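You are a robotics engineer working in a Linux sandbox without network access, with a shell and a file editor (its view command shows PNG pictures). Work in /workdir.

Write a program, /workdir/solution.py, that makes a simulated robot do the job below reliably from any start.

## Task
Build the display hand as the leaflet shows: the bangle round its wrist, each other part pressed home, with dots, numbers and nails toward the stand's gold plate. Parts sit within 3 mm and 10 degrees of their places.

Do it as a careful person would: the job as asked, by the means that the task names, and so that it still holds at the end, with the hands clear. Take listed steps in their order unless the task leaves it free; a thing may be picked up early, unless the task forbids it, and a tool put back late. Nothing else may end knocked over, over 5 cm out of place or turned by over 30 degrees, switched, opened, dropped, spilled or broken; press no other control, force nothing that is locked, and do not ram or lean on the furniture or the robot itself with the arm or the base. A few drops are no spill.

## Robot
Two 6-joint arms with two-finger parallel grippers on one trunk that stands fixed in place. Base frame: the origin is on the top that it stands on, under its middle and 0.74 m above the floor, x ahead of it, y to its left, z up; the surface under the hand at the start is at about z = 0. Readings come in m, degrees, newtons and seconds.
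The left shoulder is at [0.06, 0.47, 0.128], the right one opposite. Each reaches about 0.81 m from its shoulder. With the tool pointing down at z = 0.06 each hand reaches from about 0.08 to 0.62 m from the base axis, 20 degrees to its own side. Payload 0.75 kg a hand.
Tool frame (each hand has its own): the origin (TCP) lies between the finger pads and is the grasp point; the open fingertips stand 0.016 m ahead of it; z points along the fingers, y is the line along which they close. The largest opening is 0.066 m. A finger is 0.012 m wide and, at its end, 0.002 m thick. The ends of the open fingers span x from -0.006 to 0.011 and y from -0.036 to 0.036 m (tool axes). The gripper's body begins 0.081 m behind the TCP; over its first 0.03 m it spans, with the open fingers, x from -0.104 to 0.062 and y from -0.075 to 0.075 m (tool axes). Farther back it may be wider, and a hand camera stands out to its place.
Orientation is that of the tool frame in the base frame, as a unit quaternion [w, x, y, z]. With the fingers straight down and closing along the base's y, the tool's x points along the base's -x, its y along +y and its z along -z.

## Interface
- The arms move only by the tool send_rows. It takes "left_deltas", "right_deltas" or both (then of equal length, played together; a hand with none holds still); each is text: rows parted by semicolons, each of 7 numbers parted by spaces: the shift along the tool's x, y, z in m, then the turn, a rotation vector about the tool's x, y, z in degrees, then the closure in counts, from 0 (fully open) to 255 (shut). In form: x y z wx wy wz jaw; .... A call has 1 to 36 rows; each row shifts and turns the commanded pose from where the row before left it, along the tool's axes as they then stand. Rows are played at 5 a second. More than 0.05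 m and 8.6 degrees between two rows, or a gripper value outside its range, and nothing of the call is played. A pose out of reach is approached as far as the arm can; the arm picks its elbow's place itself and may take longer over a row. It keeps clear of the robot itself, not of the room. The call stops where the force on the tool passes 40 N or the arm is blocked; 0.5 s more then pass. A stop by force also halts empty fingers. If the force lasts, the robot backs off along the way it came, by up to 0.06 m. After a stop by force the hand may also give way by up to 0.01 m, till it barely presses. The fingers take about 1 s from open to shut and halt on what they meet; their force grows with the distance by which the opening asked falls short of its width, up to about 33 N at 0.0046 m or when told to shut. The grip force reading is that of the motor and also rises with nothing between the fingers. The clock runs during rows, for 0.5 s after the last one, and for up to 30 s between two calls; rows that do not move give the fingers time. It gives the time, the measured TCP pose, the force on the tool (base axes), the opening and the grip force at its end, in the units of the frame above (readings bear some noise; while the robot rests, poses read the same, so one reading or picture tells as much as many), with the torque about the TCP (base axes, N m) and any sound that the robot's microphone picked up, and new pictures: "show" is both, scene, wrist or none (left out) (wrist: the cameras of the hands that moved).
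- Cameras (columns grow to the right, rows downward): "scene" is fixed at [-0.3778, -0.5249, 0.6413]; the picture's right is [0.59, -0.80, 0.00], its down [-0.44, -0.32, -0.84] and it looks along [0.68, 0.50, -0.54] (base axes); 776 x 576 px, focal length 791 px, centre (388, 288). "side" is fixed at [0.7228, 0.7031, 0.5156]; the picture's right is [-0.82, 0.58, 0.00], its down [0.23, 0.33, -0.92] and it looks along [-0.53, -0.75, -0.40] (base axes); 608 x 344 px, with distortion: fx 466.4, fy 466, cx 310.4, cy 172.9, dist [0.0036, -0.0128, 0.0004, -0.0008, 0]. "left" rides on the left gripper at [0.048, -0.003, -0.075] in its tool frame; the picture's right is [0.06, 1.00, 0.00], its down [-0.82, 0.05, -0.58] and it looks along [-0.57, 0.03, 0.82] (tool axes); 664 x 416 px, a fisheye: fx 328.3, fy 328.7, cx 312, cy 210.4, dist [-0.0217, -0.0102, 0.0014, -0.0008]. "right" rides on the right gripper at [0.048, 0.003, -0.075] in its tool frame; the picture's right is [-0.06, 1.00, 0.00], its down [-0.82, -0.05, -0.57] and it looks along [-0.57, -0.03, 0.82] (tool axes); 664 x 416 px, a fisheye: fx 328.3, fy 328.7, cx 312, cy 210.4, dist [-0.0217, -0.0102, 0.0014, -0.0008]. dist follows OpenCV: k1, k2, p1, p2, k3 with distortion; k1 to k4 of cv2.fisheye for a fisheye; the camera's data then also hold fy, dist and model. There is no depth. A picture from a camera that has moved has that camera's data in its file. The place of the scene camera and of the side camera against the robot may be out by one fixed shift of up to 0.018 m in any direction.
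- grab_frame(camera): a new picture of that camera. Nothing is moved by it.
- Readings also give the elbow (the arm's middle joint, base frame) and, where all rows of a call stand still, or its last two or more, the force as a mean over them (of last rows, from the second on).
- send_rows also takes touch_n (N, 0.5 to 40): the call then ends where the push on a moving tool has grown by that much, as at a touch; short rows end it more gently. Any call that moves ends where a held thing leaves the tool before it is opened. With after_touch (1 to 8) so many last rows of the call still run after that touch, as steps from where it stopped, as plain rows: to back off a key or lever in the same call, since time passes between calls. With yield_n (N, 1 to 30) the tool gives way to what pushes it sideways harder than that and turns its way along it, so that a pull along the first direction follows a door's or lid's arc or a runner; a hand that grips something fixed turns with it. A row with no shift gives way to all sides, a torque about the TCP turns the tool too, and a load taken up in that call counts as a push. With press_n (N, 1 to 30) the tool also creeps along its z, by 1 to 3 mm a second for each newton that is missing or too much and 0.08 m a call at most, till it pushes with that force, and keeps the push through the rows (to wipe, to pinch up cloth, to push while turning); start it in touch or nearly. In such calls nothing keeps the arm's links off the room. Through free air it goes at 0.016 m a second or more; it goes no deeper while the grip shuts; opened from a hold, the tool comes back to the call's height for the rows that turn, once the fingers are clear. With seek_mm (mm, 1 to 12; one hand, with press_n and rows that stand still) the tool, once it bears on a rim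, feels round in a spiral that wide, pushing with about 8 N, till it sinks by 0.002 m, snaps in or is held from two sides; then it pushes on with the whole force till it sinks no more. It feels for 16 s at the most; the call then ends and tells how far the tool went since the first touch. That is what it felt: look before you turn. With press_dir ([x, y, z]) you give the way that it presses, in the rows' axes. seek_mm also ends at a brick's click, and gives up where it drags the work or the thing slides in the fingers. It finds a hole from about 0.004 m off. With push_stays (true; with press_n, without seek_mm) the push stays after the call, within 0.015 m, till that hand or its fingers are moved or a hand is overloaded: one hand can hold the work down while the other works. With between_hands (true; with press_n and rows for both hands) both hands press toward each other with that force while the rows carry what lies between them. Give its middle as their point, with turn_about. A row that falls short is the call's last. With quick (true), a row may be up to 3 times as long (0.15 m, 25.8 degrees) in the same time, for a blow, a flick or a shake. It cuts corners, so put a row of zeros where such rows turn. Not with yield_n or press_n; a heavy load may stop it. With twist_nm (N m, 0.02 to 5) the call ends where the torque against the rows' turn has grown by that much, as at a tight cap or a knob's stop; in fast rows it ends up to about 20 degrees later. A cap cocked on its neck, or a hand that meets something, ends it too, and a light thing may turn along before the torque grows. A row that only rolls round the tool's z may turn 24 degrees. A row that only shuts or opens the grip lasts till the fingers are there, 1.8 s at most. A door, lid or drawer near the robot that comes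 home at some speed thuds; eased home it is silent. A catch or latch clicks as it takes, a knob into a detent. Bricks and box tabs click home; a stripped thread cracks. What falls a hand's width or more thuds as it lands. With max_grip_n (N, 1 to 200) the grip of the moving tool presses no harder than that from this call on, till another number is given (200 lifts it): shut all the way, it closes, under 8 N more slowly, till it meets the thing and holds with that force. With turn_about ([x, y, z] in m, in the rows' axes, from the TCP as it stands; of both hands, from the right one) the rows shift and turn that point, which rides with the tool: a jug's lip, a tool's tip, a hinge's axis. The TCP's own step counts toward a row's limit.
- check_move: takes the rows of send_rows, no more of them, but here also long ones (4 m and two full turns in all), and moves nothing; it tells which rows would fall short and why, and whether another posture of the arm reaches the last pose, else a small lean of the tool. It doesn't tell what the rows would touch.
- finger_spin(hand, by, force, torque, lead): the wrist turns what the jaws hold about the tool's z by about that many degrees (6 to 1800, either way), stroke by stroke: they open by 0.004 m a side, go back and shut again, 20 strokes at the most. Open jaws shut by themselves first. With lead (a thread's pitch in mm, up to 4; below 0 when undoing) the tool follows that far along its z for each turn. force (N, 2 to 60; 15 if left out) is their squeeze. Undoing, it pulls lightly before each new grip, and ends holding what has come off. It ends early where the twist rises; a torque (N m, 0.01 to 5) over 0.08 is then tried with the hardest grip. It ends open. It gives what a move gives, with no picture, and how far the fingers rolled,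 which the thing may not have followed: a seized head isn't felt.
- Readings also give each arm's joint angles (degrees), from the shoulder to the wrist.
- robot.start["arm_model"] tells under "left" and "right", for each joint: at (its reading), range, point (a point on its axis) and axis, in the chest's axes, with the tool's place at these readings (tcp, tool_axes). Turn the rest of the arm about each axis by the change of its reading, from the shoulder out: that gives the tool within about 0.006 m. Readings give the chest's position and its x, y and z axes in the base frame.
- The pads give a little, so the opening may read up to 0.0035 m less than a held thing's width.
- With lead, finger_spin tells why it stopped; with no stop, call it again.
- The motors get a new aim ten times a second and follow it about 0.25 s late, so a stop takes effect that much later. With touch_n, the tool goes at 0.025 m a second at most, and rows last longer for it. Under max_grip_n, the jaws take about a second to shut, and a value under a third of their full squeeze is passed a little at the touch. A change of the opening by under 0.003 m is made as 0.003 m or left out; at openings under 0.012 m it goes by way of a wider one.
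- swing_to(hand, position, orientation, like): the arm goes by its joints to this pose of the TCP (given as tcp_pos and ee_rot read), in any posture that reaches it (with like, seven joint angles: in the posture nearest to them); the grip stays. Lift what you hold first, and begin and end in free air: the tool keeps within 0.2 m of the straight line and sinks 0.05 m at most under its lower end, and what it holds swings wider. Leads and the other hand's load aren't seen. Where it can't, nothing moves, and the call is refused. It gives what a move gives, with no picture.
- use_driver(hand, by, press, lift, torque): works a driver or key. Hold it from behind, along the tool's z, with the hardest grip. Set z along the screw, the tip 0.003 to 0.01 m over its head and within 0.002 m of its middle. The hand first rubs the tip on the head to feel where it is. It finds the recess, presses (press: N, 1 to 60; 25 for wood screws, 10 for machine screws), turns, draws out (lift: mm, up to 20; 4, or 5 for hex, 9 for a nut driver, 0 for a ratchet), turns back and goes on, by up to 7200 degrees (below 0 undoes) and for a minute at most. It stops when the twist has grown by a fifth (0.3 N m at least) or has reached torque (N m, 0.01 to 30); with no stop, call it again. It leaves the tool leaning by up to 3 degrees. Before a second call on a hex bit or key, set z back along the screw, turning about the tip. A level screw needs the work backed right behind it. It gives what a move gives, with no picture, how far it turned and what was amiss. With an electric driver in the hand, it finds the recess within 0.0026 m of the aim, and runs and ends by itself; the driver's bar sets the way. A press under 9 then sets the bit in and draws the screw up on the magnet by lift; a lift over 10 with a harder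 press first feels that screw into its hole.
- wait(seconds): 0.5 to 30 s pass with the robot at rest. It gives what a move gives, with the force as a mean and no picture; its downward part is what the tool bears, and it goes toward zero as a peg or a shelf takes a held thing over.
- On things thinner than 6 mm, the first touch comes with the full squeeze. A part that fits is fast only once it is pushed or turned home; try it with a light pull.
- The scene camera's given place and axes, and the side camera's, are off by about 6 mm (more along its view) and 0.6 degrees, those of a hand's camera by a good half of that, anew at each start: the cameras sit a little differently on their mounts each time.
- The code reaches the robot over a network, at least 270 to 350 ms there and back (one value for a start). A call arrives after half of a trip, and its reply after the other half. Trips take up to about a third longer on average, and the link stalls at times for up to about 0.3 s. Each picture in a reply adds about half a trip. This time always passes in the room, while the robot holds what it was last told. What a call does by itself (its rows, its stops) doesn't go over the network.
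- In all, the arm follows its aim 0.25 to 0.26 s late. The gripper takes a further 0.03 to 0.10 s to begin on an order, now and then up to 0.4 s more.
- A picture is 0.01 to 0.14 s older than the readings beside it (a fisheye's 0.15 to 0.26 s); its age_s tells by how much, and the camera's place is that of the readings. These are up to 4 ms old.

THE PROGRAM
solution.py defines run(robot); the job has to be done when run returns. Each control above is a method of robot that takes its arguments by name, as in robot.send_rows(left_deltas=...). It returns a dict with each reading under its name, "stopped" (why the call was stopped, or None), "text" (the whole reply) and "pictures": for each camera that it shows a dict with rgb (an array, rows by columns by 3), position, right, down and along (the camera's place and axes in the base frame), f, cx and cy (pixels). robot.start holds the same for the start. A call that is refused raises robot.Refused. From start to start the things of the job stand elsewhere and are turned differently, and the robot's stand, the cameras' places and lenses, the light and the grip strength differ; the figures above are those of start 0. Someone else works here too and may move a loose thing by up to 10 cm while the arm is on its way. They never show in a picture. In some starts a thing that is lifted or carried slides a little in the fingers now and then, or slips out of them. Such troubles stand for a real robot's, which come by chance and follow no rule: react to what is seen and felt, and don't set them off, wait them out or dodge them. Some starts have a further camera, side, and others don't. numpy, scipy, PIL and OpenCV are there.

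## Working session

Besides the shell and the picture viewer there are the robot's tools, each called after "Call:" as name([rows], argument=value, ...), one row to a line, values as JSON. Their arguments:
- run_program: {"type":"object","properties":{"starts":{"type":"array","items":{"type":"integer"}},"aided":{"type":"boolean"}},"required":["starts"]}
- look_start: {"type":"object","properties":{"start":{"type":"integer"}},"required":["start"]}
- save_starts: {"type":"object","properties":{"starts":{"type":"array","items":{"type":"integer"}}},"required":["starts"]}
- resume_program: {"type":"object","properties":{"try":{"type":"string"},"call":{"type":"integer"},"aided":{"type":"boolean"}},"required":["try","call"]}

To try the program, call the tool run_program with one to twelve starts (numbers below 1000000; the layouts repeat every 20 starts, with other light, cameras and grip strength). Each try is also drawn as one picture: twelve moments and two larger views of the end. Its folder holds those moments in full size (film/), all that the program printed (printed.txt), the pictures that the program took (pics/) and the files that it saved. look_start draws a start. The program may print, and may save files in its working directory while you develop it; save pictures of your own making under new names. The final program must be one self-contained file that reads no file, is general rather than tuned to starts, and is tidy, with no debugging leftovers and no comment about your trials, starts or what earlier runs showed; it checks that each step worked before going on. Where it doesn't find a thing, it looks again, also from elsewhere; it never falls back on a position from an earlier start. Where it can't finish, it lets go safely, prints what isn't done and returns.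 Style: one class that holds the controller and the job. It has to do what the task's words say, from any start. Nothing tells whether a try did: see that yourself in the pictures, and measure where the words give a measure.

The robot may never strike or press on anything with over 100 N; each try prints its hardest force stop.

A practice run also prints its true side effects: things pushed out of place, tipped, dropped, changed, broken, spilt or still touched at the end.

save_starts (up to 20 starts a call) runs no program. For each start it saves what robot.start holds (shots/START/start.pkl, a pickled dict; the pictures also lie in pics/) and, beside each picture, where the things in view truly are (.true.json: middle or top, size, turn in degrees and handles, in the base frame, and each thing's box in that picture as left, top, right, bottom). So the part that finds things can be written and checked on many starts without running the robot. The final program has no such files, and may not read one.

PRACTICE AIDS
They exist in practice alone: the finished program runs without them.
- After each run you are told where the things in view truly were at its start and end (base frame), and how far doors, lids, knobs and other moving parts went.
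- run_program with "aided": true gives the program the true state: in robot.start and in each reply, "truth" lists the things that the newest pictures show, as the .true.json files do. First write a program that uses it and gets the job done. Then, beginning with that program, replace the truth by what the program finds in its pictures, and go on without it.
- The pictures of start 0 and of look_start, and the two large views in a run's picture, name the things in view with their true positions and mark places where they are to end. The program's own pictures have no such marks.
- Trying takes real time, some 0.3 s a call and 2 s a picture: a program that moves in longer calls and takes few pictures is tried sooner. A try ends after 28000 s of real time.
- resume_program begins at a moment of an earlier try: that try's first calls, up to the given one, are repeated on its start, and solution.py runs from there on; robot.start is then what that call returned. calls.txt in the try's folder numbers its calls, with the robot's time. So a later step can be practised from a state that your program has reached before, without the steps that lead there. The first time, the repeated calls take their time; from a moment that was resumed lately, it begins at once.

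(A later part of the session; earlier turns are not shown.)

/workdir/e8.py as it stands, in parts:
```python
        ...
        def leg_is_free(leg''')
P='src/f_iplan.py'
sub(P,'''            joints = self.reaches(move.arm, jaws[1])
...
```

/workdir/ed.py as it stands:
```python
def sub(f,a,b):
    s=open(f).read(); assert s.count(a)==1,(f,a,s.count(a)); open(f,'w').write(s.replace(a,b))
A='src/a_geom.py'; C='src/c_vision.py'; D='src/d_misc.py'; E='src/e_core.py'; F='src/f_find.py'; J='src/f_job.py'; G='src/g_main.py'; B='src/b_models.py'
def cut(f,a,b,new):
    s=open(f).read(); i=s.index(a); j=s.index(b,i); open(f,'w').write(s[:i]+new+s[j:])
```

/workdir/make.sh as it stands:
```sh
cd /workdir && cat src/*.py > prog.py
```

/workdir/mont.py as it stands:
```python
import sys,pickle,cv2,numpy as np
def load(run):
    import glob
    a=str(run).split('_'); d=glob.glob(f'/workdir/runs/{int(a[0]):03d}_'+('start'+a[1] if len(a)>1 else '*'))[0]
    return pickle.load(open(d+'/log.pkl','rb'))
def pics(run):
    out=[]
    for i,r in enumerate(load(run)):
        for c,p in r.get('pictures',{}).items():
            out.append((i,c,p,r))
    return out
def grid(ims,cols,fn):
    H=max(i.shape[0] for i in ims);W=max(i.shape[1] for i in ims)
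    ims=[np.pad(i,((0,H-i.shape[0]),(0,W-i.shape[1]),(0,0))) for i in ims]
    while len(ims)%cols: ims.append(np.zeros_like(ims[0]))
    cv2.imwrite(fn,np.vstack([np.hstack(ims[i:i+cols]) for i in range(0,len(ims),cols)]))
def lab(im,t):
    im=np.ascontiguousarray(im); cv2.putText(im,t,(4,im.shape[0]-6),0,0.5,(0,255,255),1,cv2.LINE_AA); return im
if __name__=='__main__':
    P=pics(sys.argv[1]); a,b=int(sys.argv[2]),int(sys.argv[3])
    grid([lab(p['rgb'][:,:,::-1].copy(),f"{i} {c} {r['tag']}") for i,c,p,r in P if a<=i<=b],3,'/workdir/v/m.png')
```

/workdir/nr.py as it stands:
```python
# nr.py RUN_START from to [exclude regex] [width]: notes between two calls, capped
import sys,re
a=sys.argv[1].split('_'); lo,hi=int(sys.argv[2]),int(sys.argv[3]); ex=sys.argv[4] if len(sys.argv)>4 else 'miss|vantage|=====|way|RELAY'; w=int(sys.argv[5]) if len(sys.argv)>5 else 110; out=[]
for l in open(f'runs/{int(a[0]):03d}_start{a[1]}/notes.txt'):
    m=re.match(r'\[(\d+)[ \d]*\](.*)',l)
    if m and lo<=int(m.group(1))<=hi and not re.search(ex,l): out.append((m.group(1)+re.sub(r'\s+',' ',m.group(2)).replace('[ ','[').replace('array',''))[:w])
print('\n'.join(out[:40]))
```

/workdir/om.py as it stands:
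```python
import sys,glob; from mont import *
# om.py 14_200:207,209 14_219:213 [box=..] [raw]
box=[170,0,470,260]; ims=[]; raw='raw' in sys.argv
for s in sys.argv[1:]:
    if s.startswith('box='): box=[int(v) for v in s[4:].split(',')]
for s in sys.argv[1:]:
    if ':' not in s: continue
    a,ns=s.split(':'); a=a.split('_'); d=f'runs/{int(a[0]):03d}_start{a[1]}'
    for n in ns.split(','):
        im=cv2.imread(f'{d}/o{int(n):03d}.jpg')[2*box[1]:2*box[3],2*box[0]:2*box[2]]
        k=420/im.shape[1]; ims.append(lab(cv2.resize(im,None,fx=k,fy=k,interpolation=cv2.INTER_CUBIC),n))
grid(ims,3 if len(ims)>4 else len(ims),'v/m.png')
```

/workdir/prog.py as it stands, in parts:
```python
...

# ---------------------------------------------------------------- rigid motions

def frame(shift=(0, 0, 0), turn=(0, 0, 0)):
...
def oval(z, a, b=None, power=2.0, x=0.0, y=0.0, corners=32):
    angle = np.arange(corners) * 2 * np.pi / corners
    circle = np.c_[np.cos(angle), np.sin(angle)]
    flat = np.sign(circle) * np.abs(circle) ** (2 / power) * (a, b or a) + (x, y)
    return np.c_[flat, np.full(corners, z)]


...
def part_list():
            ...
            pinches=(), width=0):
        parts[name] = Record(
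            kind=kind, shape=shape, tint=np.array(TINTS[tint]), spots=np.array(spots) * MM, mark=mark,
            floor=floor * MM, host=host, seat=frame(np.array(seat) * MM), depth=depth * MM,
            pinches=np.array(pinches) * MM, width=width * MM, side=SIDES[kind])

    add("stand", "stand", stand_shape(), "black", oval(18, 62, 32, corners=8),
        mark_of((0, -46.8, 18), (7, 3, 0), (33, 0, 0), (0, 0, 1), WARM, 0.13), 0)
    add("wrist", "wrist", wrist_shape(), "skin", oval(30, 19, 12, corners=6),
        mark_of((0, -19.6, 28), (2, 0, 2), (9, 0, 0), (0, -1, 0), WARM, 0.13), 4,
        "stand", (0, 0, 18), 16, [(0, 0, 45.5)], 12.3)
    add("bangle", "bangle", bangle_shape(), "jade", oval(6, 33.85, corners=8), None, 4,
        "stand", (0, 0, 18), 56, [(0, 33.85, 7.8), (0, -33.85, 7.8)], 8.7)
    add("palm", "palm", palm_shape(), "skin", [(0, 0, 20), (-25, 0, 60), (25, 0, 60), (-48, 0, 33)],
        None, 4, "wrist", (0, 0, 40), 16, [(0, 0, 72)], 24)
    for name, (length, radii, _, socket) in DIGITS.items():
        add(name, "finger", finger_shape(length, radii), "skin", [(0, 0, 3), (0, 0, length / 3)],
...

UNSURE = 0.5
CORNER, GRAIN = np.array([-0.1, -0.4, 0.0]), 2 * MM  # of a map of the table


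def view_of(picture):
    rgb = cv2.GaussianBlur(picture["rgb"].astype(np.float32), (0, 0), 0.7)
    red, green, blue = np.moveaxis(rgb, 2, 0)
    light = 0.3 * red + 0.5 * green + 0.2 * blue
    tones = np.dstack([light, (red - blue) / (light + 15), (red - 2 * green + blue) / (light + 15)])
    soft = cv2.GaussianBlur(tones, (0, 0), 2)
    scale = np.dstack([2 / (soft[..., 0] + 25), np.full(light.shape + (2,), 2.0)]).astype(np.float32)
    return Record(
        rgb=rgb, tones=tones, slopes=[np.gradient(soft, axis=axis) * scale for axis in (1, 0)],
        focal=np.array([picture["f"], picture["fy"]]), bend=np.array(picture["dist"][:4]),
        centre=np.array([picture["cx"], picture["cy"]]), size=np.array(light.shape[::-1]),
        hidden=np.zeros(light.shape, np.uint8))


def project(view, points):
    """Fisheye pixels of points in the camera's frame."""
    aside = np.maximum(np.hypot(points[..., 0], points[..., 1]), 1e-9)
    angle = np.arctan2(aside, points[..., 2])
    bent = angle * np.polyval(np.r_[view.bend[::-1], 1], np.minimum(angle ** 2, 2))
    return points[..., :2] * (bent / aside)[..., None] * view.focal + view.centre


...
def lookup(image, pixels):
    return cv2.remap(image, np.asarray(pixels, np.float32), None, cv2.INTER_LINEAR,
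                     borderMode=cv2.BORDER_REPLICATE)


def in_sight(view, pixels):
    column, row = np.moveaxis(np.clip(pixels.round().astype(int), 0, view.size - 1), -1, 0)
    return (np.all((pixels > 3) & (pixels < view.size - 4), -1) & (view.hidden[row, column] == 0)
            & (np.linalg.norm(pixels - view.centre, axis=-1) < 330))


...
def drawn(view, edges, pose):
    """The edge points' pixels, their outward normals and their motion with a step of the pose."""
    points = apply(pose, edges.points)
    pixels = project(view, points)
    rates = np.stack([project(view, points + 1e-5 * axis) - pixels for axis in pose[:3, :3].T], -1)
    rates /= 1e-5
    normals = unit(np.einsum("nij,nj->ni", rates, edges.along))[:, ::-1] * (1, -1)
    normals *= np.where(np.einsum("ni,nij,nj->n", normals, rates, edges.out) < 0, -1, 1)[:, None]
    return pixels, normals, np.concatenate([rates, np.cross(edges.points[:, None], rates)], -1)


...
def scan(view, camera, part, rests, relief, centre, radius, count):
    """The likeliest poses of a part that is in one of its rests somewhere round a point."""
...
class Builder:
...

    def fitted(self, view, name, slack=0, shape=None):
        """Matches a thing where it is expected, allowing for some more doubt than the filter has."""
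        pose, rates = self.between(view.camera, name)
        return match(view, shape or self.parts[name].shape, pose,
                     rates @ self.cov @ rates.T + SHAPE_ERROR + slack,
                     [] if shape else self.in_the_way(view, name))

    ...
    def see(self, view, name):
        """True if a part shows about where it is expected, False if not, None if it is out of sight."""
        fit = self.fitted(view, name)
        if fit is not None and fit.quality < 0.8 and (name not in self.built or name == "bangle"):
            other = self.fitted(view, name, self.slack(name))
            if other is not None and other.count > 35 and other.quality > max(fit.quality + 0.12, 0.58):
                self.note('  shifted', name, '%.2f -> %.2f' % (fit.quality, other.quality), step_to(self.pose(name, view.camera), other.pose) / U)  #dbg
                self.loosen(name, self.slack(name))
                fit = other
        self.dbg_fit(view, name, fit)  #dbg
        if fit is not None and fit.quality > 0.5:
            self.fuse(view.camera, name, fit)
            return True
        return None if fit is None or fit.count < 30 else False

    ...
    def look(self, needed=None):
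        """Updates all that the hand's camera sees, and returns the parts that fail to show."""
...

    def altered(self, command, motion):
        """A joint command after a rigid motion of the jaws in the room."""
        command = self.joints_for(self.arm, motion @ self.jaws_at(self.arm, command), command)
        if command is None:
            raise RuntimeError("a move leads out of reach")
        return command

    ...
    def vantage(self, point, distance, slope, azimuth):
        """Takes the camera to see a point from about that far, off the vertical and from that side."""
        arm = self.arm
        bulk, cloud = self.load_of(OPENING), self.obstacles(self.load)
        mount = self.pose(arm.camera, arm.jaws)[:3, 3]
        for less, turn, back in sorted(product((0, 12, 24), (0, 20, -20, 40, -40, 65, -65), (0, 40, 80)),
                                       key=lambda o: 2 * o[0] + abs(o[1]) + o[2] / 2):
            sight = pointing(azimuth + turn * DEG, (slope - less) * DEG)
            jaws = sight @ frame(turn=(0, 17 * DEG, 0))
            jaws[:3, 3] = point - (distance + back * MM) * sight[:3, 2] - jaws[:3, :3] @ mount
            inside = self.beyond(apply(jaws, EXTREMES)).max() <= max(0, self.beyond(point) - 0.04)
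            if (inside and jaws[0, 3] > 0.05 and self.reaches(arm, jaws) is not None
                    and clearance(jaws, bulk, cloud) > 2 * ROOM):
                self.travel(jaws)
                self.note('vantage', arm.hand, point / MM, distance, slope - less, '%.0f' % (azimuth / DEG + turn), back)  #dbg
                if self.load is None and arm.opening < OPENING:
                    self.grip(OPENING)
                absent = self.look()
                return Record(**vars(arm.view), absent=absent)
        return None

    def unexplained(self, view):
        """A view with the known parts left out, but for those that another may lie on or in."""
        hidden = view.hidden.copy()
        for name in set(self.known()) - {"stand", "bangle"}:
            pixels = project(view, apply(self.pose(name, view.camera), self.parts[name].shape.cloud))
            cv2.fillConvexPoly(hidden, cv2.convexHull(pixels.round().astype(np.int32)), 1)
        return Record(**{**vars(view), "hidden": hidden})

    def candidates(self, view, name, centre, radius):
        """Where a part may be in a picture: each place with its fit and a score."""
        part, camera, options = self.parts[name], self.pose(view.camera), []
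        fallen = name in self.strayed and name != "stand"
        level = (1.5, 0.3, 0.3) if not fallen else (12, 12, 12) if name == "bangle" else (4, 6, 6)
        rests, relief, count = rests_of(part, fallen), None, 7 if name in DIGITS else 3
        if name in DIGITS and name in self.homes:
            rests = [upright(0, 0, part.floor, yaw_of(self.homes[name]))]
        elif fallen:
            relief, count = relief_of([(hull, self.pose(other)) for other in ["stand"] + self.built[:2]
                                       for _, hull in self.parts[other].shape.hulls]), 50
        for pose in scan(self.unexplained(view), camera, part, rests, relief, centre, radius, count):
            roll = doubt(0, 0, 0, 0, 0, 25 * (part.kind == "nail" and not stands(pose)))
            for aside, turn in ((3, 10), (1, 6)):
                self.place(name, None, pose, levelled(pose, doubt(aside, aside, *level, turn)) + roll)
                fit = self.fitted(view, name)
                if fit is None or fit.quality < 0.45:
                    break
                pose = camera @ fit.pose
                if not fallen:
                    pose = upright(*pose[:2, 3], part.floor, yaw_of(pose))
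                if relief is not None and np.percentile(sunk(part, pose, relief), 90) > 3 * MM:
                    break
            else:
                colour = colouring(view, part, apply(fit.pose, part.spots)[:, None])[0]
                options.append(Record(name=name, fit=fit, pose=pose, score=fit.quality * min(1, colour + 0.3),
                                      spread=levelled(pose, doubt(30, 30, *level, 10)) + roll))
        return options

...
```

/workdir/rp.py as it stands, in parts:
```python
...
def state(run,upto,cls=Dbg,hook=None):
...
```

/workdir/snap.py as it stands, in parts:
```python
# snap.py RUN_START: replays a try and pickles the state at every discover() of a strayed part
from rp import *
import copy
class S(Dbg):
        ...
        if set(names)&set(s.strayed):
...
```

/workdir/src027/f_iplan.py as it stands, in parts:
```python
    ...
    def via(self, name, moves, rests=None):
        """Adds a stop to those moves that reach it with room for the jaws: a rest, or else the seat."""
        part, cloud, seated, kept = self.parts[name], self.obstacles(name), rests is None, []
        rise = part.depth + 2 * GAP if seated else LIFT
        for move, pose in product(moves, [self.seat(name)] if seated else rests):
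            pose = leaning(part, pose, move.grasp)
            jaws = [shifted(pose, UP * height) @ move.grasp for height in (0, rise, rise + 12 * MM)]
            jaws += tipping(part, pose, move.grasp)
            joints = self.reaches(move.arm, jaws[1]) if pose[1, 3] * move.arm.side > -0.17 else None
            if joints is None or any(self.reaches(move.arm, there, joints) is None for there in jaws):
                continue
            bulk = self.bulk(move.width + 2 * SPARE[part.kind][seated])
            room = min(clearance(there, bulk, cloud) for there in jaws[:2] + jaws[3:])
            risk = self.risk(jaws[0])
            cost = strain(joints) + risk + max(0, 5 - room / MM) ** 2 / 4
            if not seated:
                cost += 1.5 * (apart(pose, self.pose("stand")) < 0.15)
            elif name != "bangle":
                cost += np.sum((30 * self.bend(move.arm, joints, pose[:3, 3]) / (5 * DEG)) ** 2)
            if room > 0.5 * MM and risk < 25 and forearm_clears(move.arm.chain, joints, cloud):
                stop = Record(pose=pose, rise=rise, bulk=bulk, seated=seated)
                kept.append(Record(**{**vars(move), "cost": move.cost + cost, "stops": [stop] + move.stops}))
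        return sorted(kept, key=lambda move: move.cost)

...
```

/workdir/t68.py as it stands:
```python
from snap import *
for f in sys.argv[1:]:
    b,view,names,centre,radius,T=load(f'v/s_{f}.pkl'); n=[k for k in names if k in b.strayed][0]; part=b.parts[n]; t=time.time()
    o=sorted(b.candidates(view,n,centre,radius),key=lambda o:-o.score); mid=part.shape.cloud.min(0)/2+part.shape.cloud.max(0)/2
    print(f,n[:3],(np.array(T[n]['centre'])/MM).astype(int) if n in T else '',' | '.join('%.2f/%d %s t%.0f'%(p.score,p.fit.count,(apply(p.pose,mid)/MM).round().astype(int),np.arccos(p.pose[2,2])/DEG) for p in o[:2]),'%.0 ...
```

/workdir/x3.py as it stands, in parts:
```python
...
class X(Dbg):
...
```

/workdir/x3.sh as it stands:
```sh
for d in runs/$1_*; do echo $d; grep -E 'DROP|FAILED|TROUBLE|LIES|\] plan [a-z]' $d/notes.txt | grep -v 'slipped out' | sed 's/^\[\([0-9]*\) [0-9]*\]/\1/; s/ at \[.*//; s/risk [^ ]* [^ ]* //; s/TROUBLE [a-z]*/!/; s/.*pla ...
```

Call:
run_program(starts=[705,710,712,718])

```text
start 705: the program ran to its end; ended at 2864 s after 644 calls; force stops 0; side effects: none; picture: runs/028_start705/film.png
truly, at the start (base frame, m): hand stand middle [0.255, -0.001, 0.017], turned 79.0 degrees; jade bangle middle [0.265, 0.304, 0.01], turned -86.0 degrees; wrist piece middle [0.272, 0.205, 0.032], turned -86.0 degrees; palm piece middle [0.373, 0.264, 0.046], turned -86.0 degrees; thumb piece middle [0.356, -0.291, 0.031], turned -95.0 degrees; index finger piece middle [0.366, -0.181, 0.038], turned -95.0 degrees; middle finger piece middle [0.353, -0.328, 0.044], turned -95.0 degrees; ring finger piece middle [0.363, -0.217, 0.041], turned -95.0 degrees; little finger piece middle [0.36, -0.254, 0.033], turned -95.0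 degrees; red nail tip middle [0.272, -0.21, 0.021], turned -95.0 degrees; pink nail tip middle [0.263, -0.321, 0.021], turned -95.0 degrees; gold nail tip middle [0.275, -0.173, 0.021], turned -95.0 degrees; purple nail tip middle [0.269, -0.247, 0.021], turned -95.0 degrees; teal nail tip middle [0.266, -0.284, 0.021], turned -95.0 degrees; white finger tray middle [0.31, -0.25, 0.009], turned -95.0 degrees; grey hand part tray middle [0.313, 0.26, 0.006], turned -86.0 degrees
truly, at the end (base frame, m): hand stand middle [0.255, -0.001, 0.017], turned 79.0 degrees; jade bangle middle [0.265, 0.304, 0.01], turned -86.0 degrees; wrist piece middle [0.42, 0.009, 0.019], turned 97.0 degrees; palm piece middle [0.373, 0.264, 0.046], turned -86.0 degrees; thumb piece middle [0.356, -0.291, 0.031], turned -95.0 degrees; index finger piece middle [0.366, -0.181, 0.038], turned -95.0 degrees; middle finger piece middle [0.353, -0.328, 0.044], turned -95.0 degrees; ring finger piece middle [0.363, -0.217, 0.041], turned -95.0 degrees; little finger piece middle [0.36, -0.254, 0.033], turned -95.0 degrees; red nail tip middle [0.272, -0.21, 0.021], turned -95.0 degrees; pink nail tip middle [0.263, -0.321, 0.021], turned -95.0 degrees; gold nail tip middle [0.275, -0.173, 0.021], turned -95.0 degrees; purple nail tip middle [0.269, -0.247, 0.021], turned -95.0 degrees; teal nail tip middle [0.266, -0.284, 0.021], turned -95.0 degrees; white finger tray middle [0.31, -0.25, 0.009], turned -95.0 degrees; grey hand part tray middle [0.313, 0.26, 0.006], turned -86.0 degrees

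start 710: the program ran to its end; ended at 2370 s after 474 calls; force stops 1, the hardest at 46 N; side effects: none; picture: runs/028_start710/film.png
truly, at the start (base frame, m): hand stand middle [0.299, -0.009, 0.017], turned 26.0 degrees; jade bangle middle [0.233, 0.296, 0.01], turned -90.0 degrees; wrist piece middle [0.233, 0.196, 0.032], turned -90.0 degrees; palm piece middle [0.338, 0.248, 0.046], turned -90.0 degrees; thumb piece middle [0.323, -0.267, 0.031], turned -84.0 degrees; index finger piece middle [0.311, -0.157, 0.038], turned -84.0 degrees; middle finger piece middle [0.327, -0.304, 0.044], turned -84.0 degrees; ring finger piece middle [0.315, -0.194, 0.041], turned -84.0 degrees; little finger piece middle [0.319, -0.23, 0.033], turned -84.0 degrees; red nail tip middle [0.225, -0.204, 0.021], turned -84.0 degrees; pink nail tip middle [0.237, -0.314, 0.021], turned -84.0 degrees; gold nail tip middle [0.221, -0.167, 0.021], turned -84.0 degrees; purple nail tip middle [0.229, -0.24, 0.021], turned -84.0 degrees; teal nail tip middle [0.233, -0.277, 0.021], turned -84.0 degrees; white finger tray middle [0.269, -0.236, 0.009], turned -84.0 degrees; display hand leaflet middle [0.539, -0.158, 0.133], turned -93.0 degrees
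truly, at the end (base frame, m): hand stand middle [0.299, -0.009, 0.017], turned 26.0 degrees; jade bangle middle [0.233, 0.296, 0.01], turned -90.0 degrees; wrist piece middle [0.259, -0.102, 0.019], turned -89.0 degrees; palm piece middle [0.338, 0.248, 0.046], turned -90.0 degrees; thumb piece middle [0.323, -0.268, 0.031], turned -84.0 degrees; index finger piece middle [0.312, -0.158, 0.038], turned -88.0 degrees; middle finger piece middle [0.327, -0.305, 0.044], turned -84.0 degrees; ring finger piece middle [0.315, -0.194, 0.041], turned -84.0 degrees; little finger piece middle [0.319, -0.231, 0.033], turned -84.0 degrees; red nail tip middle [0.225, -0.204, 0.021], turned -84.0 degrees; pink nail tip middle [0.237, -0.315, 0.021], turned -84.0 degrees; gold nail tip middle [0.221, -0.167, 0.021], turned -84.0 degrees; purple nail tip middle [0.229, -0.241, 0.021], turned -84.0 degrees; teal nail tip middle [0.233, -0.278, 0.021], turned -84.0 degrees; white finger tray middle [0.27, -0.237, 0.009], turned -84.0 degrees; grey hand part tray middle [0.278, 0.248, 0.006], turned -90.0 degrees

start 712: the program ran to its end; ended at 1465 s after 641 calls; force stops 0; side effects: none; picture: runs/028_start712/film.png
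truly, at the start (base frame, m): hand stand middle [0.263, 0.051, 0.017], turned -16.0 degrees; jade bangle middle [0.224, 0.336, 0.01], turned -80.0 degrees; wrist piece middle [0.242, 0.237, 0.032], turned -80.0 degrees; palm piece middle [0.336, 0.307, 0.046], turned -80.0 degrees; thumb piece middle [0.329, -0.243, 0.031], turned -85.0 degrees; index finger piece middle [0.32, -0.132, 0.038], turned -85.0 degrees; middle finger piece middle [0.333, -0.28, 0.044], turned -85.0 degrees; ring finger piece middle [0.323, -0.169, 0.041], turned -85.0 degrees; little finger piece middle [0.326, -0.206, 0.033], turned -85.0 degrees; red nail tip middle [0.233, -0.177, 0.021], turned -85.0 degrees; pink nail tip middle [0.242, -0.288, 0.021], turned -85.0 degrees; gold nail tip middle [0.229, -0.14, 0.021], turned -85.0 degrees; purple nail tip middle [0.236, -0.214, 0.021], turned -85.0 degrees; teal nail tip middle [0.239, -0.251, 0.021], turned -85.0 degrees; display hand leaflet middle [0.525, -0.175, 0.133], turned -92.0 degrees; white finger tray middle [0.276, -0.21, 0.009], turned -85.0 degrees
truly, at the end (base frame, m): hand stand middle [0.263, 0.051, 0.017], turned -16.0 degrees; jade bangle middle [0.232, 0.035, 0.051], turned -146.0 degrees; wrist piece middle [0.263, 0.052, 0.046], turned -16.0 degrees; palm piece middle [0.336, 0.307, 0.046], turned -80.0 degrees; thumb piece middle [0.329, -0.243, 0.031], turned -85.0 degrees; index finger piece middle [0.32, -0.132, 0.038], turned -85.0 degrees; middle finger piece middle [0.333, -0.28, 0.044], turned -85.0 degrees; ring finger piece middle [0.323, -0.169, 0.041], turned -85.0 degrees; little finger piece middle [0.326, -0.206, 0.033], turned -85.0 degrees; red nail tip middle [0.233, -0.177, 0.021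], turned -85.0 degrees; pink nail tip middle [0.242, -0.288, 0.021], turned -85.0 degrees; gold nail tip middle [0.229, -0.14, 0.021], turned -85.0 degrees; purple nail tip middle [0.236, -0.214, 0.021], turned -85.0 degrees; teal nail tip middle [0.239, -0.251, 0.021], turned -85.0 degrees; grey hand part tray middle [0.277, 0.297, 0.006], turned -80.0 degrees; white finger tray middle [0.276, -0.21, 0.009], turned -85.0 degrees

start 718: the program ran to its end; ended at 1303 s after 572 calls; force stops 0; side effects: none; picture: runs/028_start718/film.png
truly, at the start (base frame, m): hand stand middle [0.224, -0.014, 0.017], turned 172.0 degrees; jade bangle middle [0.21, 0.291, 0.01], turned -78.0 degrees; wrist piece middle [0.23, 0.193, 0.032], turned -78.0 degrees; palm piece middle [0.323, 0.265, 0.046], turned -78.0 degrees; thumb piece middle [0.33, -0.292, 0.031], turned -87.0 degrees; index finger piece middle [0.324, -0.181, 0.038], turned -87.0 degrees; middle finger piece middle [0.332, -0.329, 0.044], turned -87.0 degrees; ring finger piece middle [0.326, -0.218, 0.041], turned -87.0 degrees; little finger piece middle [0.328, -0.255, 0.033], turned -87.0 degrees; red nail tip middle [0.236, -0.223, 0.021], turned -87.0 degrees; pink nail tip middle [0.242, -0.334, 0.021], turned -87.0 degrees; gold nail tip middle [0.234, -0.186, 0.021], turned -87.0 degrees; purple nail tip middle [0.238, -0.26, 0.021], turned -87.0 degrees; teal nail tip middle [0.24, -0.297, 0.021], turned -87.0 degrees; display hand leaflet middle [0.538, -0.114, 0.133], turned -88.0 degrees; white finger tray middle [0.278, -0.258, 0.009], turned -87.0 degrees
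truly, at the end (base frame, m): hand stand middle [0.224, -0.014, 0.017], turned 172.0 degrees; jade bangle middle [0.206, -0.032, 0.053], turned -35.0 degrees; wrist piece middle [0.224, -0.015, 0.046], turned 172.0 degrees; palm piece middle [0.323, 0.265, 0.046], turned -78.0 degrees; thumb piece middle [0.33, -0.292, 0.031], turned -87.0 degrees; index finger piece middle [0.324, -0.181, 0.038], turned -87.0 degrees; middle finger piece middle [0.332, -0.329, 0.044], turned -87.0 degrees; ring finger piece middle [0.326, -0.218, 0.041], turned -87.0 degrees; little finger piece middle [0.328, -0.255, 0.033], turned -87.0 degrees; red nail tip middle [0.236, -0.223, 0.021], turned -87.0 degrees; pink nail tip middle [0.242, -0.334, 0.021], turned -87.0 degrees; gold nail tip middle [0.234, -0.186, 0.021], turned -87.0 degrees; purple nail tip middle [0.238, -0.26, 0.021], turned -87.0 degrees; teal nail tip middle [0.24, -0.297, 0.021], turned -87.0 degrees; grey hand part tray middle [0.264, 0.253, 0.006], turned -78.0 degrees; white finger tray middle [0.278, -0.258, 0.009], turned -87.0 degrees
```

```bash
cd /workdir && sh x3.sh 028
```

```text
runs/028_start705
22 [272 201 4] t0;c1.15 ;33 DROP wrist 0.78;71 [-12 57 22] t80;71 ! no grasp;190 ! it found no way there; nothing moved;199 ! it found no way there; nothing moved;207 ! it found no way there; nothing moved;329 ! it found no way there; nothing moved;330 ! row 1 steps farther than a row can; nothing moved;595 ! it found no way there; nothing moved;608 ! it found no way there; nothing moved;620 ! it found no way there; nothing moved;633 ! it found no way there; nothing moved;642 ! it found no way there; nothing moved;642 FAILED wrist;
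runs/028_start710
22 [233 190 4] t0;c0.96 ;35 DROP wrist 0.69;54 [266 27 18] t1;c2.50 ;68 DROP wrist 0.63;90 [267 2 18] t1;c2.54 ;102 DROP wrist 0.88;118 [ 197 -106 30] t89;c4.89 right TO 0.98;123 [ 201 -102 30] t89;c3.91 right TO 0.98;126 ! the wrist is not where it was;140 [ 291 -103 21] t92;140 ! no grasp;154 [ 291 -103 21] t92;154 ! no grasp;224 [ 253 -102 19] t84;c5.68 right TO 0.98;236 ! the jaws do not get to it;238 [ 252 -103 19] t85;c6.01 right TO 0.98;242 ! the wrist is not where it was;294 [ 250 -110 24] t87;c6.93 right TO 0.98;297 ! the wrist is not where it was;349 [ 250 -111 24] t85;c7.16 right TO 0.98;353 ! the wrist is not where it was;460 [ 248 -116 28] t85;c9.87 right TO 0.98;464 ! the hand met something;466 [ 251 -107 20] t88;c11.33 right TO 0.98;471 ! the wrist is not where it was;471 FAILED wrist;
runs/028_start712
22 [238 235 4] t0;c0.68 ;34 DROP wrist 0.74;50 [243 100 19] t1;c2.19 ;62 DROP wrist 0.65;81 [291 152 21] t91;c4.83 TO 0.98;123 [119 135 1] t0;c0.99 ;137 DROP wrist 0.71;153 [ 99 181 22] t93;c3.54 TO 0.00;192 [120 138 21] t93;c2.44 TO 0.98;230 [116 138 1] t0;c0.99 ;271 [219 333 4] t0;c2.38 ;283 DROP bangle 0.85;299 [154 80 12] t16;c2.18 ;313 DROP bangle 0.84;329 [228 35 51] t52;c4.03 TO 0.98;332 ! the bangle is not where it was;345 [228 35 52] t52;c5.20 TO 0.98;349 ! the bangle is not where it was;368 [230 35 48] t51;c4.84 TO 0.98;378 ! the jaws missed it;392 [228 35 52] t52;c4.82 TO 0.98;403 ! the jaws missed it;639 ! LookupError('it is nowhere to be seen');639 FAILED bangle;
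runs/028_start718
22 [231 193 4] t0;c1.00 ;33 DROP wrist 0.92;49 [353 70 20] t92;c5.12 right TO 0.98;54 [352 70 21] t92;c3.85 right TO 0.98;67 ! the jaws do not get to it;69 [354 72 21] t93;c4.43 right TO 0.98;118 [ 150 -104 1] t0;c2.30 right ;130 DROP wrist 0.76;170 [ 76 -185 21] t93;c3.91 right TO 0.98;209 [ 147 -104 1] t0;c2.30 right ;220 DROP wrist 0.80;236 [ 160 -119 1] t0;c2.30 right ;275 [209 293 4] t0;c5.60 ;280 [209 293 4] t0;c4.60 ;292 DROP bangle 0.93;324 [209 -29 51] t57;c9.53 right TO 0.98;333 ! the jaws missed it;355 [208 -26 51] t57;c11.26 right TO 0.98;364 ! the jaws missed it;570 ! LookupError('it is nowhere to be seen');570 FAILED bangle;
```

```bash
cd /workdir && python3 nr.py 28_705 36 100 'miss|push|look sta' 120 | head -40; python3 - <<'E'
import pickle,numpy as np
np.set_printoptions(precision=3,suppress=True,linewidth=200)
L=pickle.load(open(f'runs/028_start705/log.pkl','rb'))
for i,(k,a,x) in enumerate(L):
    if 'refused' in x and k=='swing_to' and i<340:
        p=L[i-1][2]; h=a.get('hand')
        print(i,h,np.array(a['position']),np.round(a['like']),'now',np.round(p.get(h+'_joint angles')),p.get(h+'_tcp_pos'),[l for l in p['text'].split('\n') if not l.startswith(('time','left','right','chest'))])
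E
```

```text
37 TROUBLE wrist it slipped out of the jaws
37 ===== wrist 1
43 vantage left [262.2 -15.6 0. ] 0.34 22 -58 0
45 scores ['wri'] [[]]
48 vantage left [330. 0. 0.] 0.34 22 -52 0
49 scores ['wri'] [[42, 49]]
49 look wri 0.50/79/0.7
51 vantage left [447.3 8.7 39.7] 0.22 42 0 0
52 look pal 0.90/65/0.3
52 scores ['wri'] [[47, 52, 46]]
54 vantage left [447.3 8.7 39.7] 0.22 42 10 0
55 look pal 0.92/129/0.2
55 scores ['wri'] [[54, 51, 46]]
57 vantage left [447.3 8.7 39.7] 0.22 42 -50 0
58 scores ['wri'] [[53]]
60 vantage left [447.3 8.7 39.7] 0.22 42 -80 0
61 scores ['wri'] [[57]]
64 vantage left [150. 0. 0.] 0.34 22 -68 0
65 scores ['wri'] [[52, 44]]
65 look wri 0.53/41/0.6
67 vantage left [-37.1 -83.2 50.3] 0.22 42 -153 80
68 scores ['wri'] [[40, 41, 41]]
70 vantage left [-37.1 -83.2 50.3] 0.22 42 -138 80
71 scores ['wri'] [[66, 51, 45]]
71 look wri 0.71/48/0.2
71 LIES wrist [-12 57 22] t80
71 TROUBLE wrist no grasp reaches both the part and its seat
71 ===== wrist 2
75 vantage left [100. 57.2 0. ] 0.34 22 -71 0
76 scores ['wri'] [[]]
78 vantage left [150. 0. 0.] 0.34 22 -68 0
79 scores ['wri'] [[]]
81 vantage left [150. 180. 0.] 0.34 22 -57 0
82 scores ['wri'] [[52, 43, 40, 47, 46, 40, 41]]
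82 look wri 0.70/59/2.4
84 vantage left [237.8 308.7 48.5] 0.22 42 17 0
85 scores ['wri'] [[50, 53]]
87 vantage left [237.8 308.7 48.5] 0.22 42 67 0
88 look ban 0.96/172/0.2 pal 0.87/172/0.1
88 scores ['wri'] [[40, 47]]
190 right [ 0.088 -0.444  0.153] [116. -53.   0. 148. -11. 110. 159.] now [100. -55.   0. 140.  -9. 108. 111.] [0.082, -0.4234, 0.1834] []
199 right [ 0.067 -0.442  0.173] [ 98. -69.   0. 143.  -3. 107. 123.] now [ 20. -68.   0. 139.  -2. 111.  40.] [0.0805, -0.4679, 0.1935] []
207 right [ 0.058 -0.507  0.18 ] [ 16. -60.   0. 144. -12. 120. 159.] now [ 21. -60.   0. 138.  -7. 120. 109.] [0.0702, -0.4899, 0.2023] []
329 right [ 0.074 -0.45   0.165] [125. -54.   0. 145.  -7. 113. 169.] now [ 12. -60.   0. 138.  -2. 114.  46.] [0.0821, -0.4725, 0.1952] []
```

```bash
cd /workdir && python3 om.py 28_705:52,55,61 28_710:118,126,140 box=160,0,480,220
```

```text
(no output)
```

View /workdir/v/m.png

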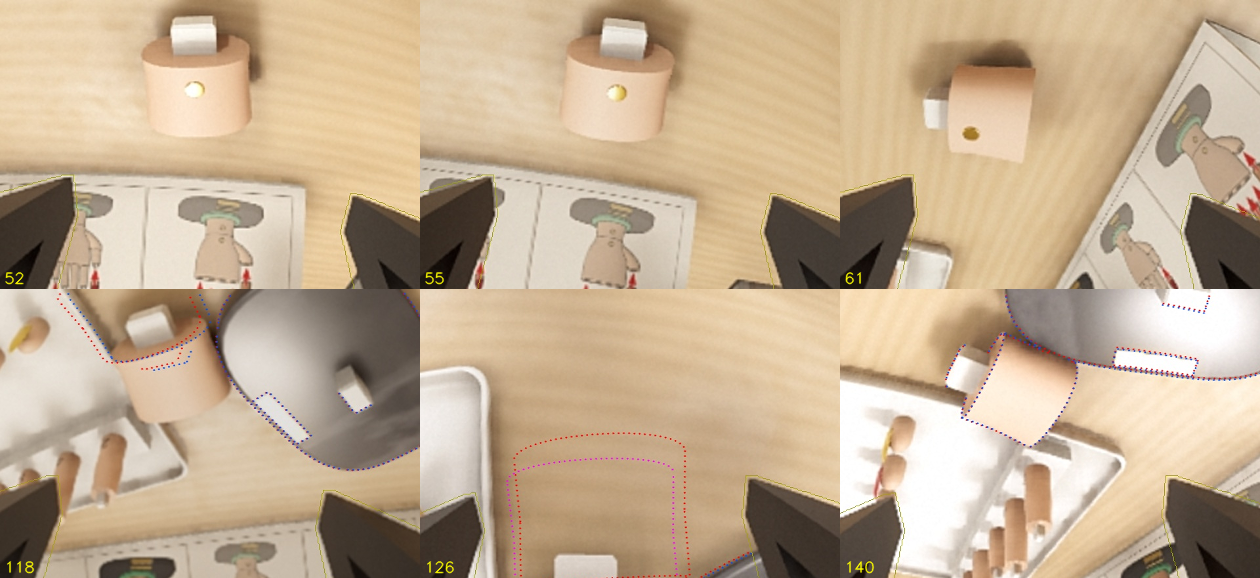

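```bash
cd /workdir && cat > t69.py <<'E'
from dbg import *
from mont import lab,grid
ims=[]
for r,n in (('028_start705',61),('028_start710',118),('028_start712',81),('028_start718',49),('027_start605',53),('026_start413',193),('026_start414',189),('026_start407',228),('027_start602',19)):
    L=pickle.load(open(f'runs/{r}/log.pkl','rb'))
    while L[n][0]!='grab_frame': n-=1
    p=list(L[n][2]['pictures'].values())[0]; v=view_of(p); t=cv2.GaussianBlur(v.tones,(0,0),1.5)
    print(r,np.median(t[:200].reshape(-1,3),0)*[1,100,100])
    g=np.clip((t[...,2]+.15)/.35*255,0,255).astype(np.uint8)
    ims.append(lab(cv2.cvtColor(g[:260,110:530],cv2.COLOR_GRAY2BGR),r[-3:]))
grid(ims,3,'v/m.png')
E
python3 t69.py
```

```text
028_start705 [189.6  27.4  -3. ]
028_start710 [174.1  25.4  -1.4]
028_start712 [168.8  23.9  -3.7]
028_start718 [145.1  23.9   0.5]
027_start605 [194.8  29.   -6.6]
026_start413 [158.8  29.5   1. ]
026_start414 [192.2  30.   -3.1]
026_start407 [159.7  20.7   2.6]
027_start602 [137.2   9.8  -1.3]
```

View /workdir/v/m.png

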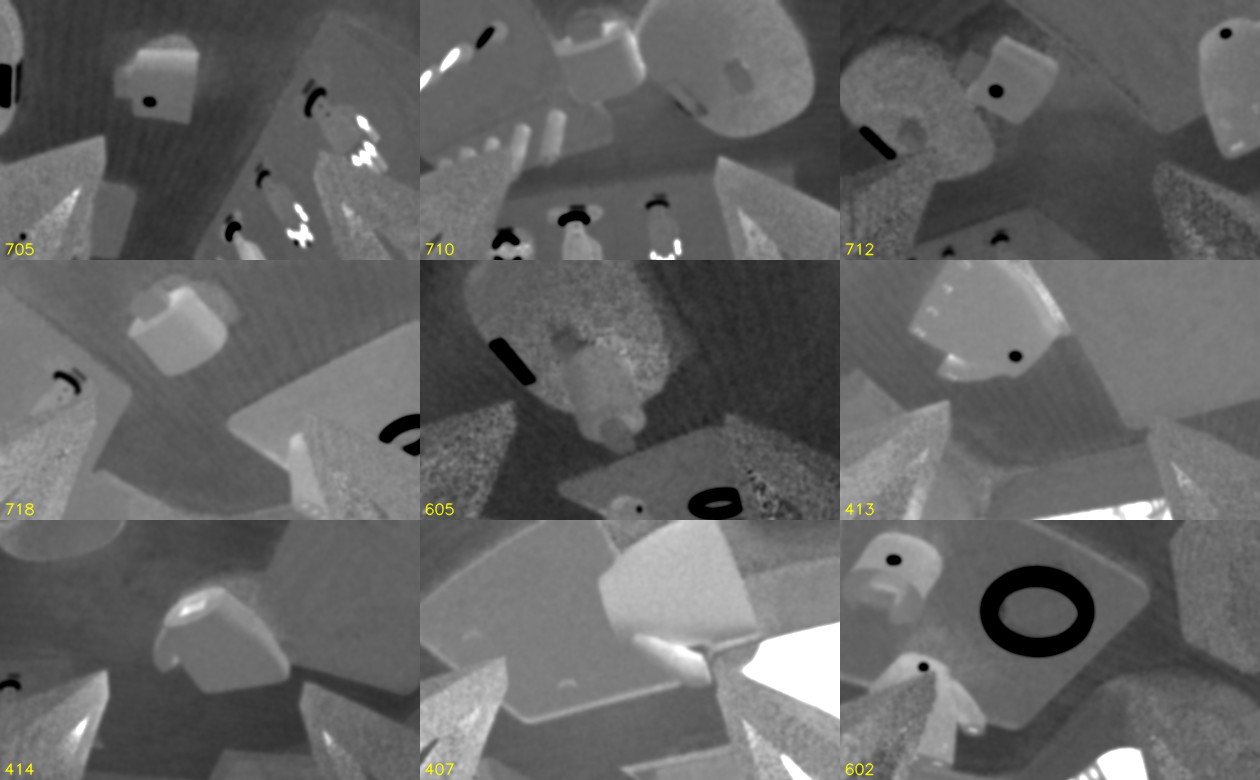

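```bash
cd /workdir && cat > t69.py <<'E'
from dbg import *
from mont import lab,grid
def skin_in(tones):
    light, warmth, redness = np.moveaxis(cv2.GaussianBlur(tones, (0, 0), 1), 2, 0)
    warmth = warmth - np.percentile(warmth[light > 70], 75)
    redness = redness - np.percentile(redness[(light > 70) & (warmth > -0.05)], 35)
    return np.clip(np.min([(redness - 0.02) / 0.05, (warmth + 0.19) / 0.1, (light - 45) / 25], 0), 0, 1)
ims=[]
if not os.path.exists('v/pp.pkl'):
  P=[]
  for r,n in (('028_start705',61),('028_start710',118),('028_start710',242),('028_start718',49),('027_start605',53),('026_start413',193),('026_start414',189),('026_start407',228),('027_start602',19)):
    L=pickle.load(open(f'runs/{r}/log.pkl','rb'))
    while L[n][0]!='grab_frame': n-=1
    P.append((r,list(L[n][2]['pictures'].values())[0]))
  pickle.dump(P,open('v/pp.pkl','wb'))
for r,p in pickle.load(open('v/pp.pkl','rb')):
    v=view_of(p); g=(skin_in(v.tones)*255).astype(np.uint8)
    ims.append(lab(cv2.resize(cv2.cvtColor(g[:300,80:560],cv2.COLOR_GRAY2BGR),(320,200),interpolation=cv2.INTER_AREA),r[-3:]))
grid(ims,3,'v/m.png')
E
python3 t69.py
```

```text
(no output)
```

View /workdir/v/m.png

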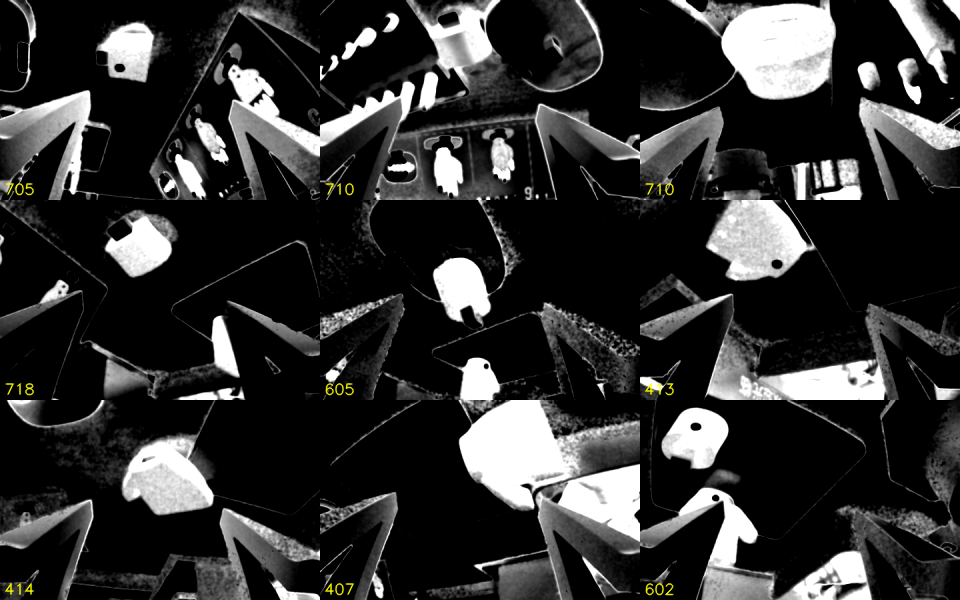

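```bash
cd /workdir && cp prog.py prog028.py && rm -f v/s_27_605_{8,9,1}* && cat > snap3.py <<'E'
# snap3.py RUN_START upto : like snap.py for x3 runs
from snap import *
import x3
os.getcwd=lambda:'start'+sys.argv[1].split('_')[1]
class S3(x3.X):
    discover=S.discover
    def plan(s,name):
        if name in s.strayed: pickle.dump(({k:v for k,v in vars(s).items() if k not in('robot','out','shot')},),open(f'v/p_{sys.argv[1]}_{len(s.robot.log)-1}.pkl','wb'))
        return x3.X.plan(s,name)
state(sys.argv[1],int(sys.argv[2]),S3)
E
df -h /workdir | tail -1; (timeout 570 python3 snap3.py 28_705 72 >/dev/null 2>&1 & timeout 570 python3 snap3.py 28_710 156 >/dev/null 2>&1; wait); ls v/[sp]_28* | tr '\n' ' '
```

```text
/dev/vda        252G  7.5G   74G  10% /
v/p_28_705_71.pkl v/p_28_710_118.pkl v/p_28_710_123.pkl v/p_28_710_140.pkl v/p_28_710_154.pkl v/p_28_710_54.pkl v/p_28_710_90.pkl v/s_28_705_45.pkl v/s_28_705_49.pkl v/s_28_705_52.pkl v/s_28_705_55.pkl v/s_28_705_58.pkl v/s_28_705_61.pkl v/s_28_705_65.pkl v/s_28_705_68.pkl v/s_28_705_71.pkl v/s_28_710_112.pkl v/s_28_710_115.pkl v/s_28_710_131.pkl v/s_28_710_134.pkl v/s_28_710_137.pkl v/s_28_710_145.pkl v/s_28_710_148.pkl v/s_28_710_151.pkl v/s_28_710_45.pkl v/s_28_710_48.pkl v/s_28_710_51.pkl v/s_28_710_78.pkl v/s_28_710_81.pkl v/s_28_710_84.pkl v/s_28_710_87.pkl 
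```

```bash
cd /workdir && (timeout 570 python3 snap3.py 28_712 370 >/dev/null 2>&1 & timeout 570 python3 snap3.py 28_718 357 >/dev/null 2>&1; wait); ls v/[sp]_28_71[28]* | sed 's/v.//; s/.pkl//' | tr '\n' ' '
```

```text
p_28_712_123 p_28_712_153 p_28_712_192 p_28_712_230 p_28_712_299 p_28_712_329 p_28_712_345 p_28_712_368 p_28_712_50 p_28_712_81 p_28_718_118 p_28_718_170 p_28_718_209 p_28_718_236 p_28_718_324 p_28_718_355 p_28_718_49 p_28_718_54 p_28_718_69 s_28_712_117 s_28_712_120 s_28_712_147 s_28_712_150 s_28_712_186 s_28_712_189 s_28_712_224 s_28_712_227 s_28_712_293 s_28_712_296 s_28_712_323 s_28_712_326 s_28_712_339 s_28_712_342 s_28_712_356 s_28_712_359 s_28_712_362 s_28_712_365 s_28_712_44 s_28_712_47 s_28_712_72 s_28_712_75 s_28_712_78 s_28_718_112 s_28_718_115 s_28_718_140 s_28_718_143 s_28_718_146 s_28_718_149 s_28_718_153 s_28_718_157 s_28_718_161 s_28_718_164 s_28_718_167 s_28_718_203 s_28_718_206 s_28_718_230 s_28_718_233 s_28_718_303 s_28_718_306 s_28_718_309 s_28_718_318 s_28_718_321 s_28_718_341 s_28_718_345 s_28_718_349 s_28_718_352 s_28_718_43 s_28_718_46 
```

```bash
cd /workdir && grep -n '\.rgb' src/*.py; python3 - <<'E'
from ed import *
cut(C,'def view_of','def project','''def toned(view, tones):
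    """A view with these tones, which are light, warmth and redness, and with their slopes."""
    soft = cv2.GaussianBlur(tones, (0, 0), 2)
    scale = np.full_like(soft, 2)
    scale[..., 0] /= soft[..., 0] + 25
    return altered(view, tones=tones, slopes=[np.gradient(soft, axis=axis) * scale for axis in (1, 0)])


def view_of(picture):
    red, green, blue = np.moveaxis(cv2.GaussianBlur(picture["rgb"].astype(np.float32), (0, 0), 0.7), 2, 0)
    light = 0.3 * red + 0.5 * green + 0.2 * blue
    view = Record(focal=np.array([picture["f"], picture["fy"]]), bend=np.array(picture["dist"][:4]),
                  centre=np.array([picture["cx"], picture["cy"]]), size=np.array(light.shape[::-1]),
                  hidden=np.zeros(light.shape, np.uint8), skin=None)
    return toned(view, np.dstack([light, (red - blue) / (light + 15), (red - 2 * green + blue) / (light + 15)]))


def flushed(view):
    """A view in which skin stands out from the table's wood, which is as warm but less red."""
    light, warmth, redness = np.moveaxis(cv2.GaussianBlur(view.tones, (0, 0), 1), 2, 0)
    lit = light >= min(70, np.median(light))
    warmth = warmth - np.percentile(warmth[lit], 75)
    redness = redness - np.percentile(redness[lit & (warmth > -0.05)], 35)
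    skin = np.clip(np.min([(redness - 0.02) / 0.05, (warmth + 0.19) / 0.1, (light - 45) / 25], 0), 0, 1)
    return toned(altered(view, skin=skin), view.tones + np.dstack([0 * skin, 0 * skin, FLUSH * skin]))


''')
s=open(C).read().replace('altered(','changed('); open(C,'w').write(s.replace('UNSURE = 0.5\n','UNSURE = 0.5\nFLUSH = 0.1\n'))
sub(A,'''# ---------------------------------------------------------------- rigid motions
''','''def changed(record, **fields):
    return Record(**{**vars(record), **fields})


# ---------------------------------------------------------------- rigid motions
''')
sub(F,'Record(**{**vars(view), "hidden": hidden})','changed(view, hidden=hidden)')
sub(F,'''                absent = self.look()
                return Record(**vars(arm.view), absent=absent)
''','''                absent = self.look()
                return changed(arm.view, absent=absent)
''')
sub('src/f_iplan.py','Record(**{**vars(move), "cost": move.cost + cost, "stops": [stop] + move.stops})','changed(move, cost=move.cost + cost, stops=[stop] + move.stops)')
sub(C,'''    pixels = project(view, points)
    size = np.linalg.norm(part.tint)
''','''    pixels = project(view, points)
    if view.skin is not None:
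        return np.mean(lookup(view.skin, pixels) * in_sight(view, pixels), 0) ** 2
    size = np.linalg.norm(part.tint)
''')
sub(B,'oval(30, 19, 12, corners=6),','np.r_[oval(30, 19, 12, corners=6), oval(8, 19, 12, corners=4)],')
sub(F,'''        for pose in scan(self.unexplained(view)''','''        view = self.aspect(view, name)
        for pose in scan(self.unexplained(view)''')
sub(E,'''    def fitted(self, view''','''    def aspect(self, view, name):
        """The view in which a part shows best: a big one that has strayed may lie on the bare wood."""
        loose = name in self.strayed and (name not in self.found or self.nodes[name].parent is None)
        return flushed(view) if loose and name in ("wrist", "palm") else view

    def fitted(self, view''')
sub(E,'''        fit = self.fitted(view, name)
        if fit is not None and fit.quality < 0.8''','''        view = self.aspect(view, name)
        fit = self.fitted(view, name)
        if fit is not None and fit.quality < 0.8''')
E
sh make.sh; sed -i 's/; n=\[k for/; view.skin=None; n=[k for/; s/for p in o\[:2\])/for p in o[:1]+[q for q in o if np.abs(step_to(q.pose,o[0].pose)[:3]).max()>.012][:1])/; s/,(np.array(T.n..\x27centre\x27.).MM).astype(int) if n in T else \x27\x27//' t68.py
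python3 t68.py 27_605_{44,47,50,53,56,59,63,66} 18_317_{40,43,46} 18_318_{147,150,156,159} > v/a.txt 2>&1 & python3 t68.py 28_705_{49,52,55,58,61,65,68,71} 28_710_{112,115,131,134,137,145} > v/b.txt 2>&1; wait; cat v/a.txt v/b.txt
```

```text
27_605_44 wri 0.71/137 [244  37  62] t21 16s
27_605_47 wri 0.56/125 [246  36  57] t12 | 0.52/140 [249  37  71] t15 16s
27_605_50 wri 0.55/98 [261  35  34] t112 | 0.47/106 [252  32  47] t91 14s
27_605_53 wri 0.79/127 [245  33  56] t23 | 0.50/90 [257  33  34] t120 15s
27_605_56 wri 0.82/154 [246  35  55] t22 | 0.63/96 [262  24  38] t102 14s
27_605_59 wri 0.77/136 [247  33  55] t23 | 0.47/107 [245  34  42] t119 15s
27_605_63 wri 0.64/157 [247  36  56] t22 15s
27_605_66 wri 0.56/54 [253  24  35] t131 | 0.49/55 [255  31  47] t82 16s
18_317_40 wri 0.47/61 [428 411  28] t83 | 0.27/102 [288 170  34] t0 8s
18_317_43 wri 0.30/105 [288 169  33] t1 | 0.25/26 [356  19  39] t69 9s
18_317_46 wri 0.77/65 [285 169  35] t0 | 0.25/53 [14 38 41] t2 5s
18_318_147 pal 0.77/125 [259 194  23] t91 11s
18_318_150 pal 0.80/117 [259 194  24] t89 14s
18_318_156 pal 0.64/81 [259 195  25] t92 16s
18_318_159 pal 0.89/77 [260 193  21] t89 | 0.52/50 [351 418  65] t14 6s
28_705_49 wri 0.68/78 [419   6  20] t92 | 0.58/69 [433   9  25] t86 15s
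28_705_52 wri 0.64/128 [419   5  20] t93 | 0.58/111 [433   7  25] t83 4s
28_705_55 wri 0.60/131 [418   5  21] t92 | 0.56/98 [434   8  23] t88 4s
28_705_58 wri 0.76/115 [419   6  19] t92 | 0.57/104 [433  13  28] t78 4s
28_705_61 wri 0.80/98 [419   7  20] t93 | 0.62/110 [435   9  20] t87 4s
28_705_65 wri  14s
28_705_68 wri  1s
28_705_71 wri  1s
28_710_112 wri 0.84/68 [ 254 -101   30] t99 | 0.65/68 [ 255 -107   21] t94 17s
28_710_115 wri 0.61/123 [ 254 -109   21] t92 | 0.53/122 [ 249 -109   27] t104 12s
28_710_131 wri 0.56/73 [ 273 -110   35] t82 | 0.53/81 [ 262 -104   22] t91 15s
28_710_134 wri 0.47/67 [ 336 -210   21] t89 | 0.47/110 [ 272 -101   33] t75 12s
28_710_137 wri 0.55/120 [ 263 -104   21] t92 | 0.52/109 [ 275 -110   30] t81 11s
28_710_145 wri 0.63/78 [ 277 -109   35] t80 | 0.58/85 [ 263 -104   23] t94 17s
```

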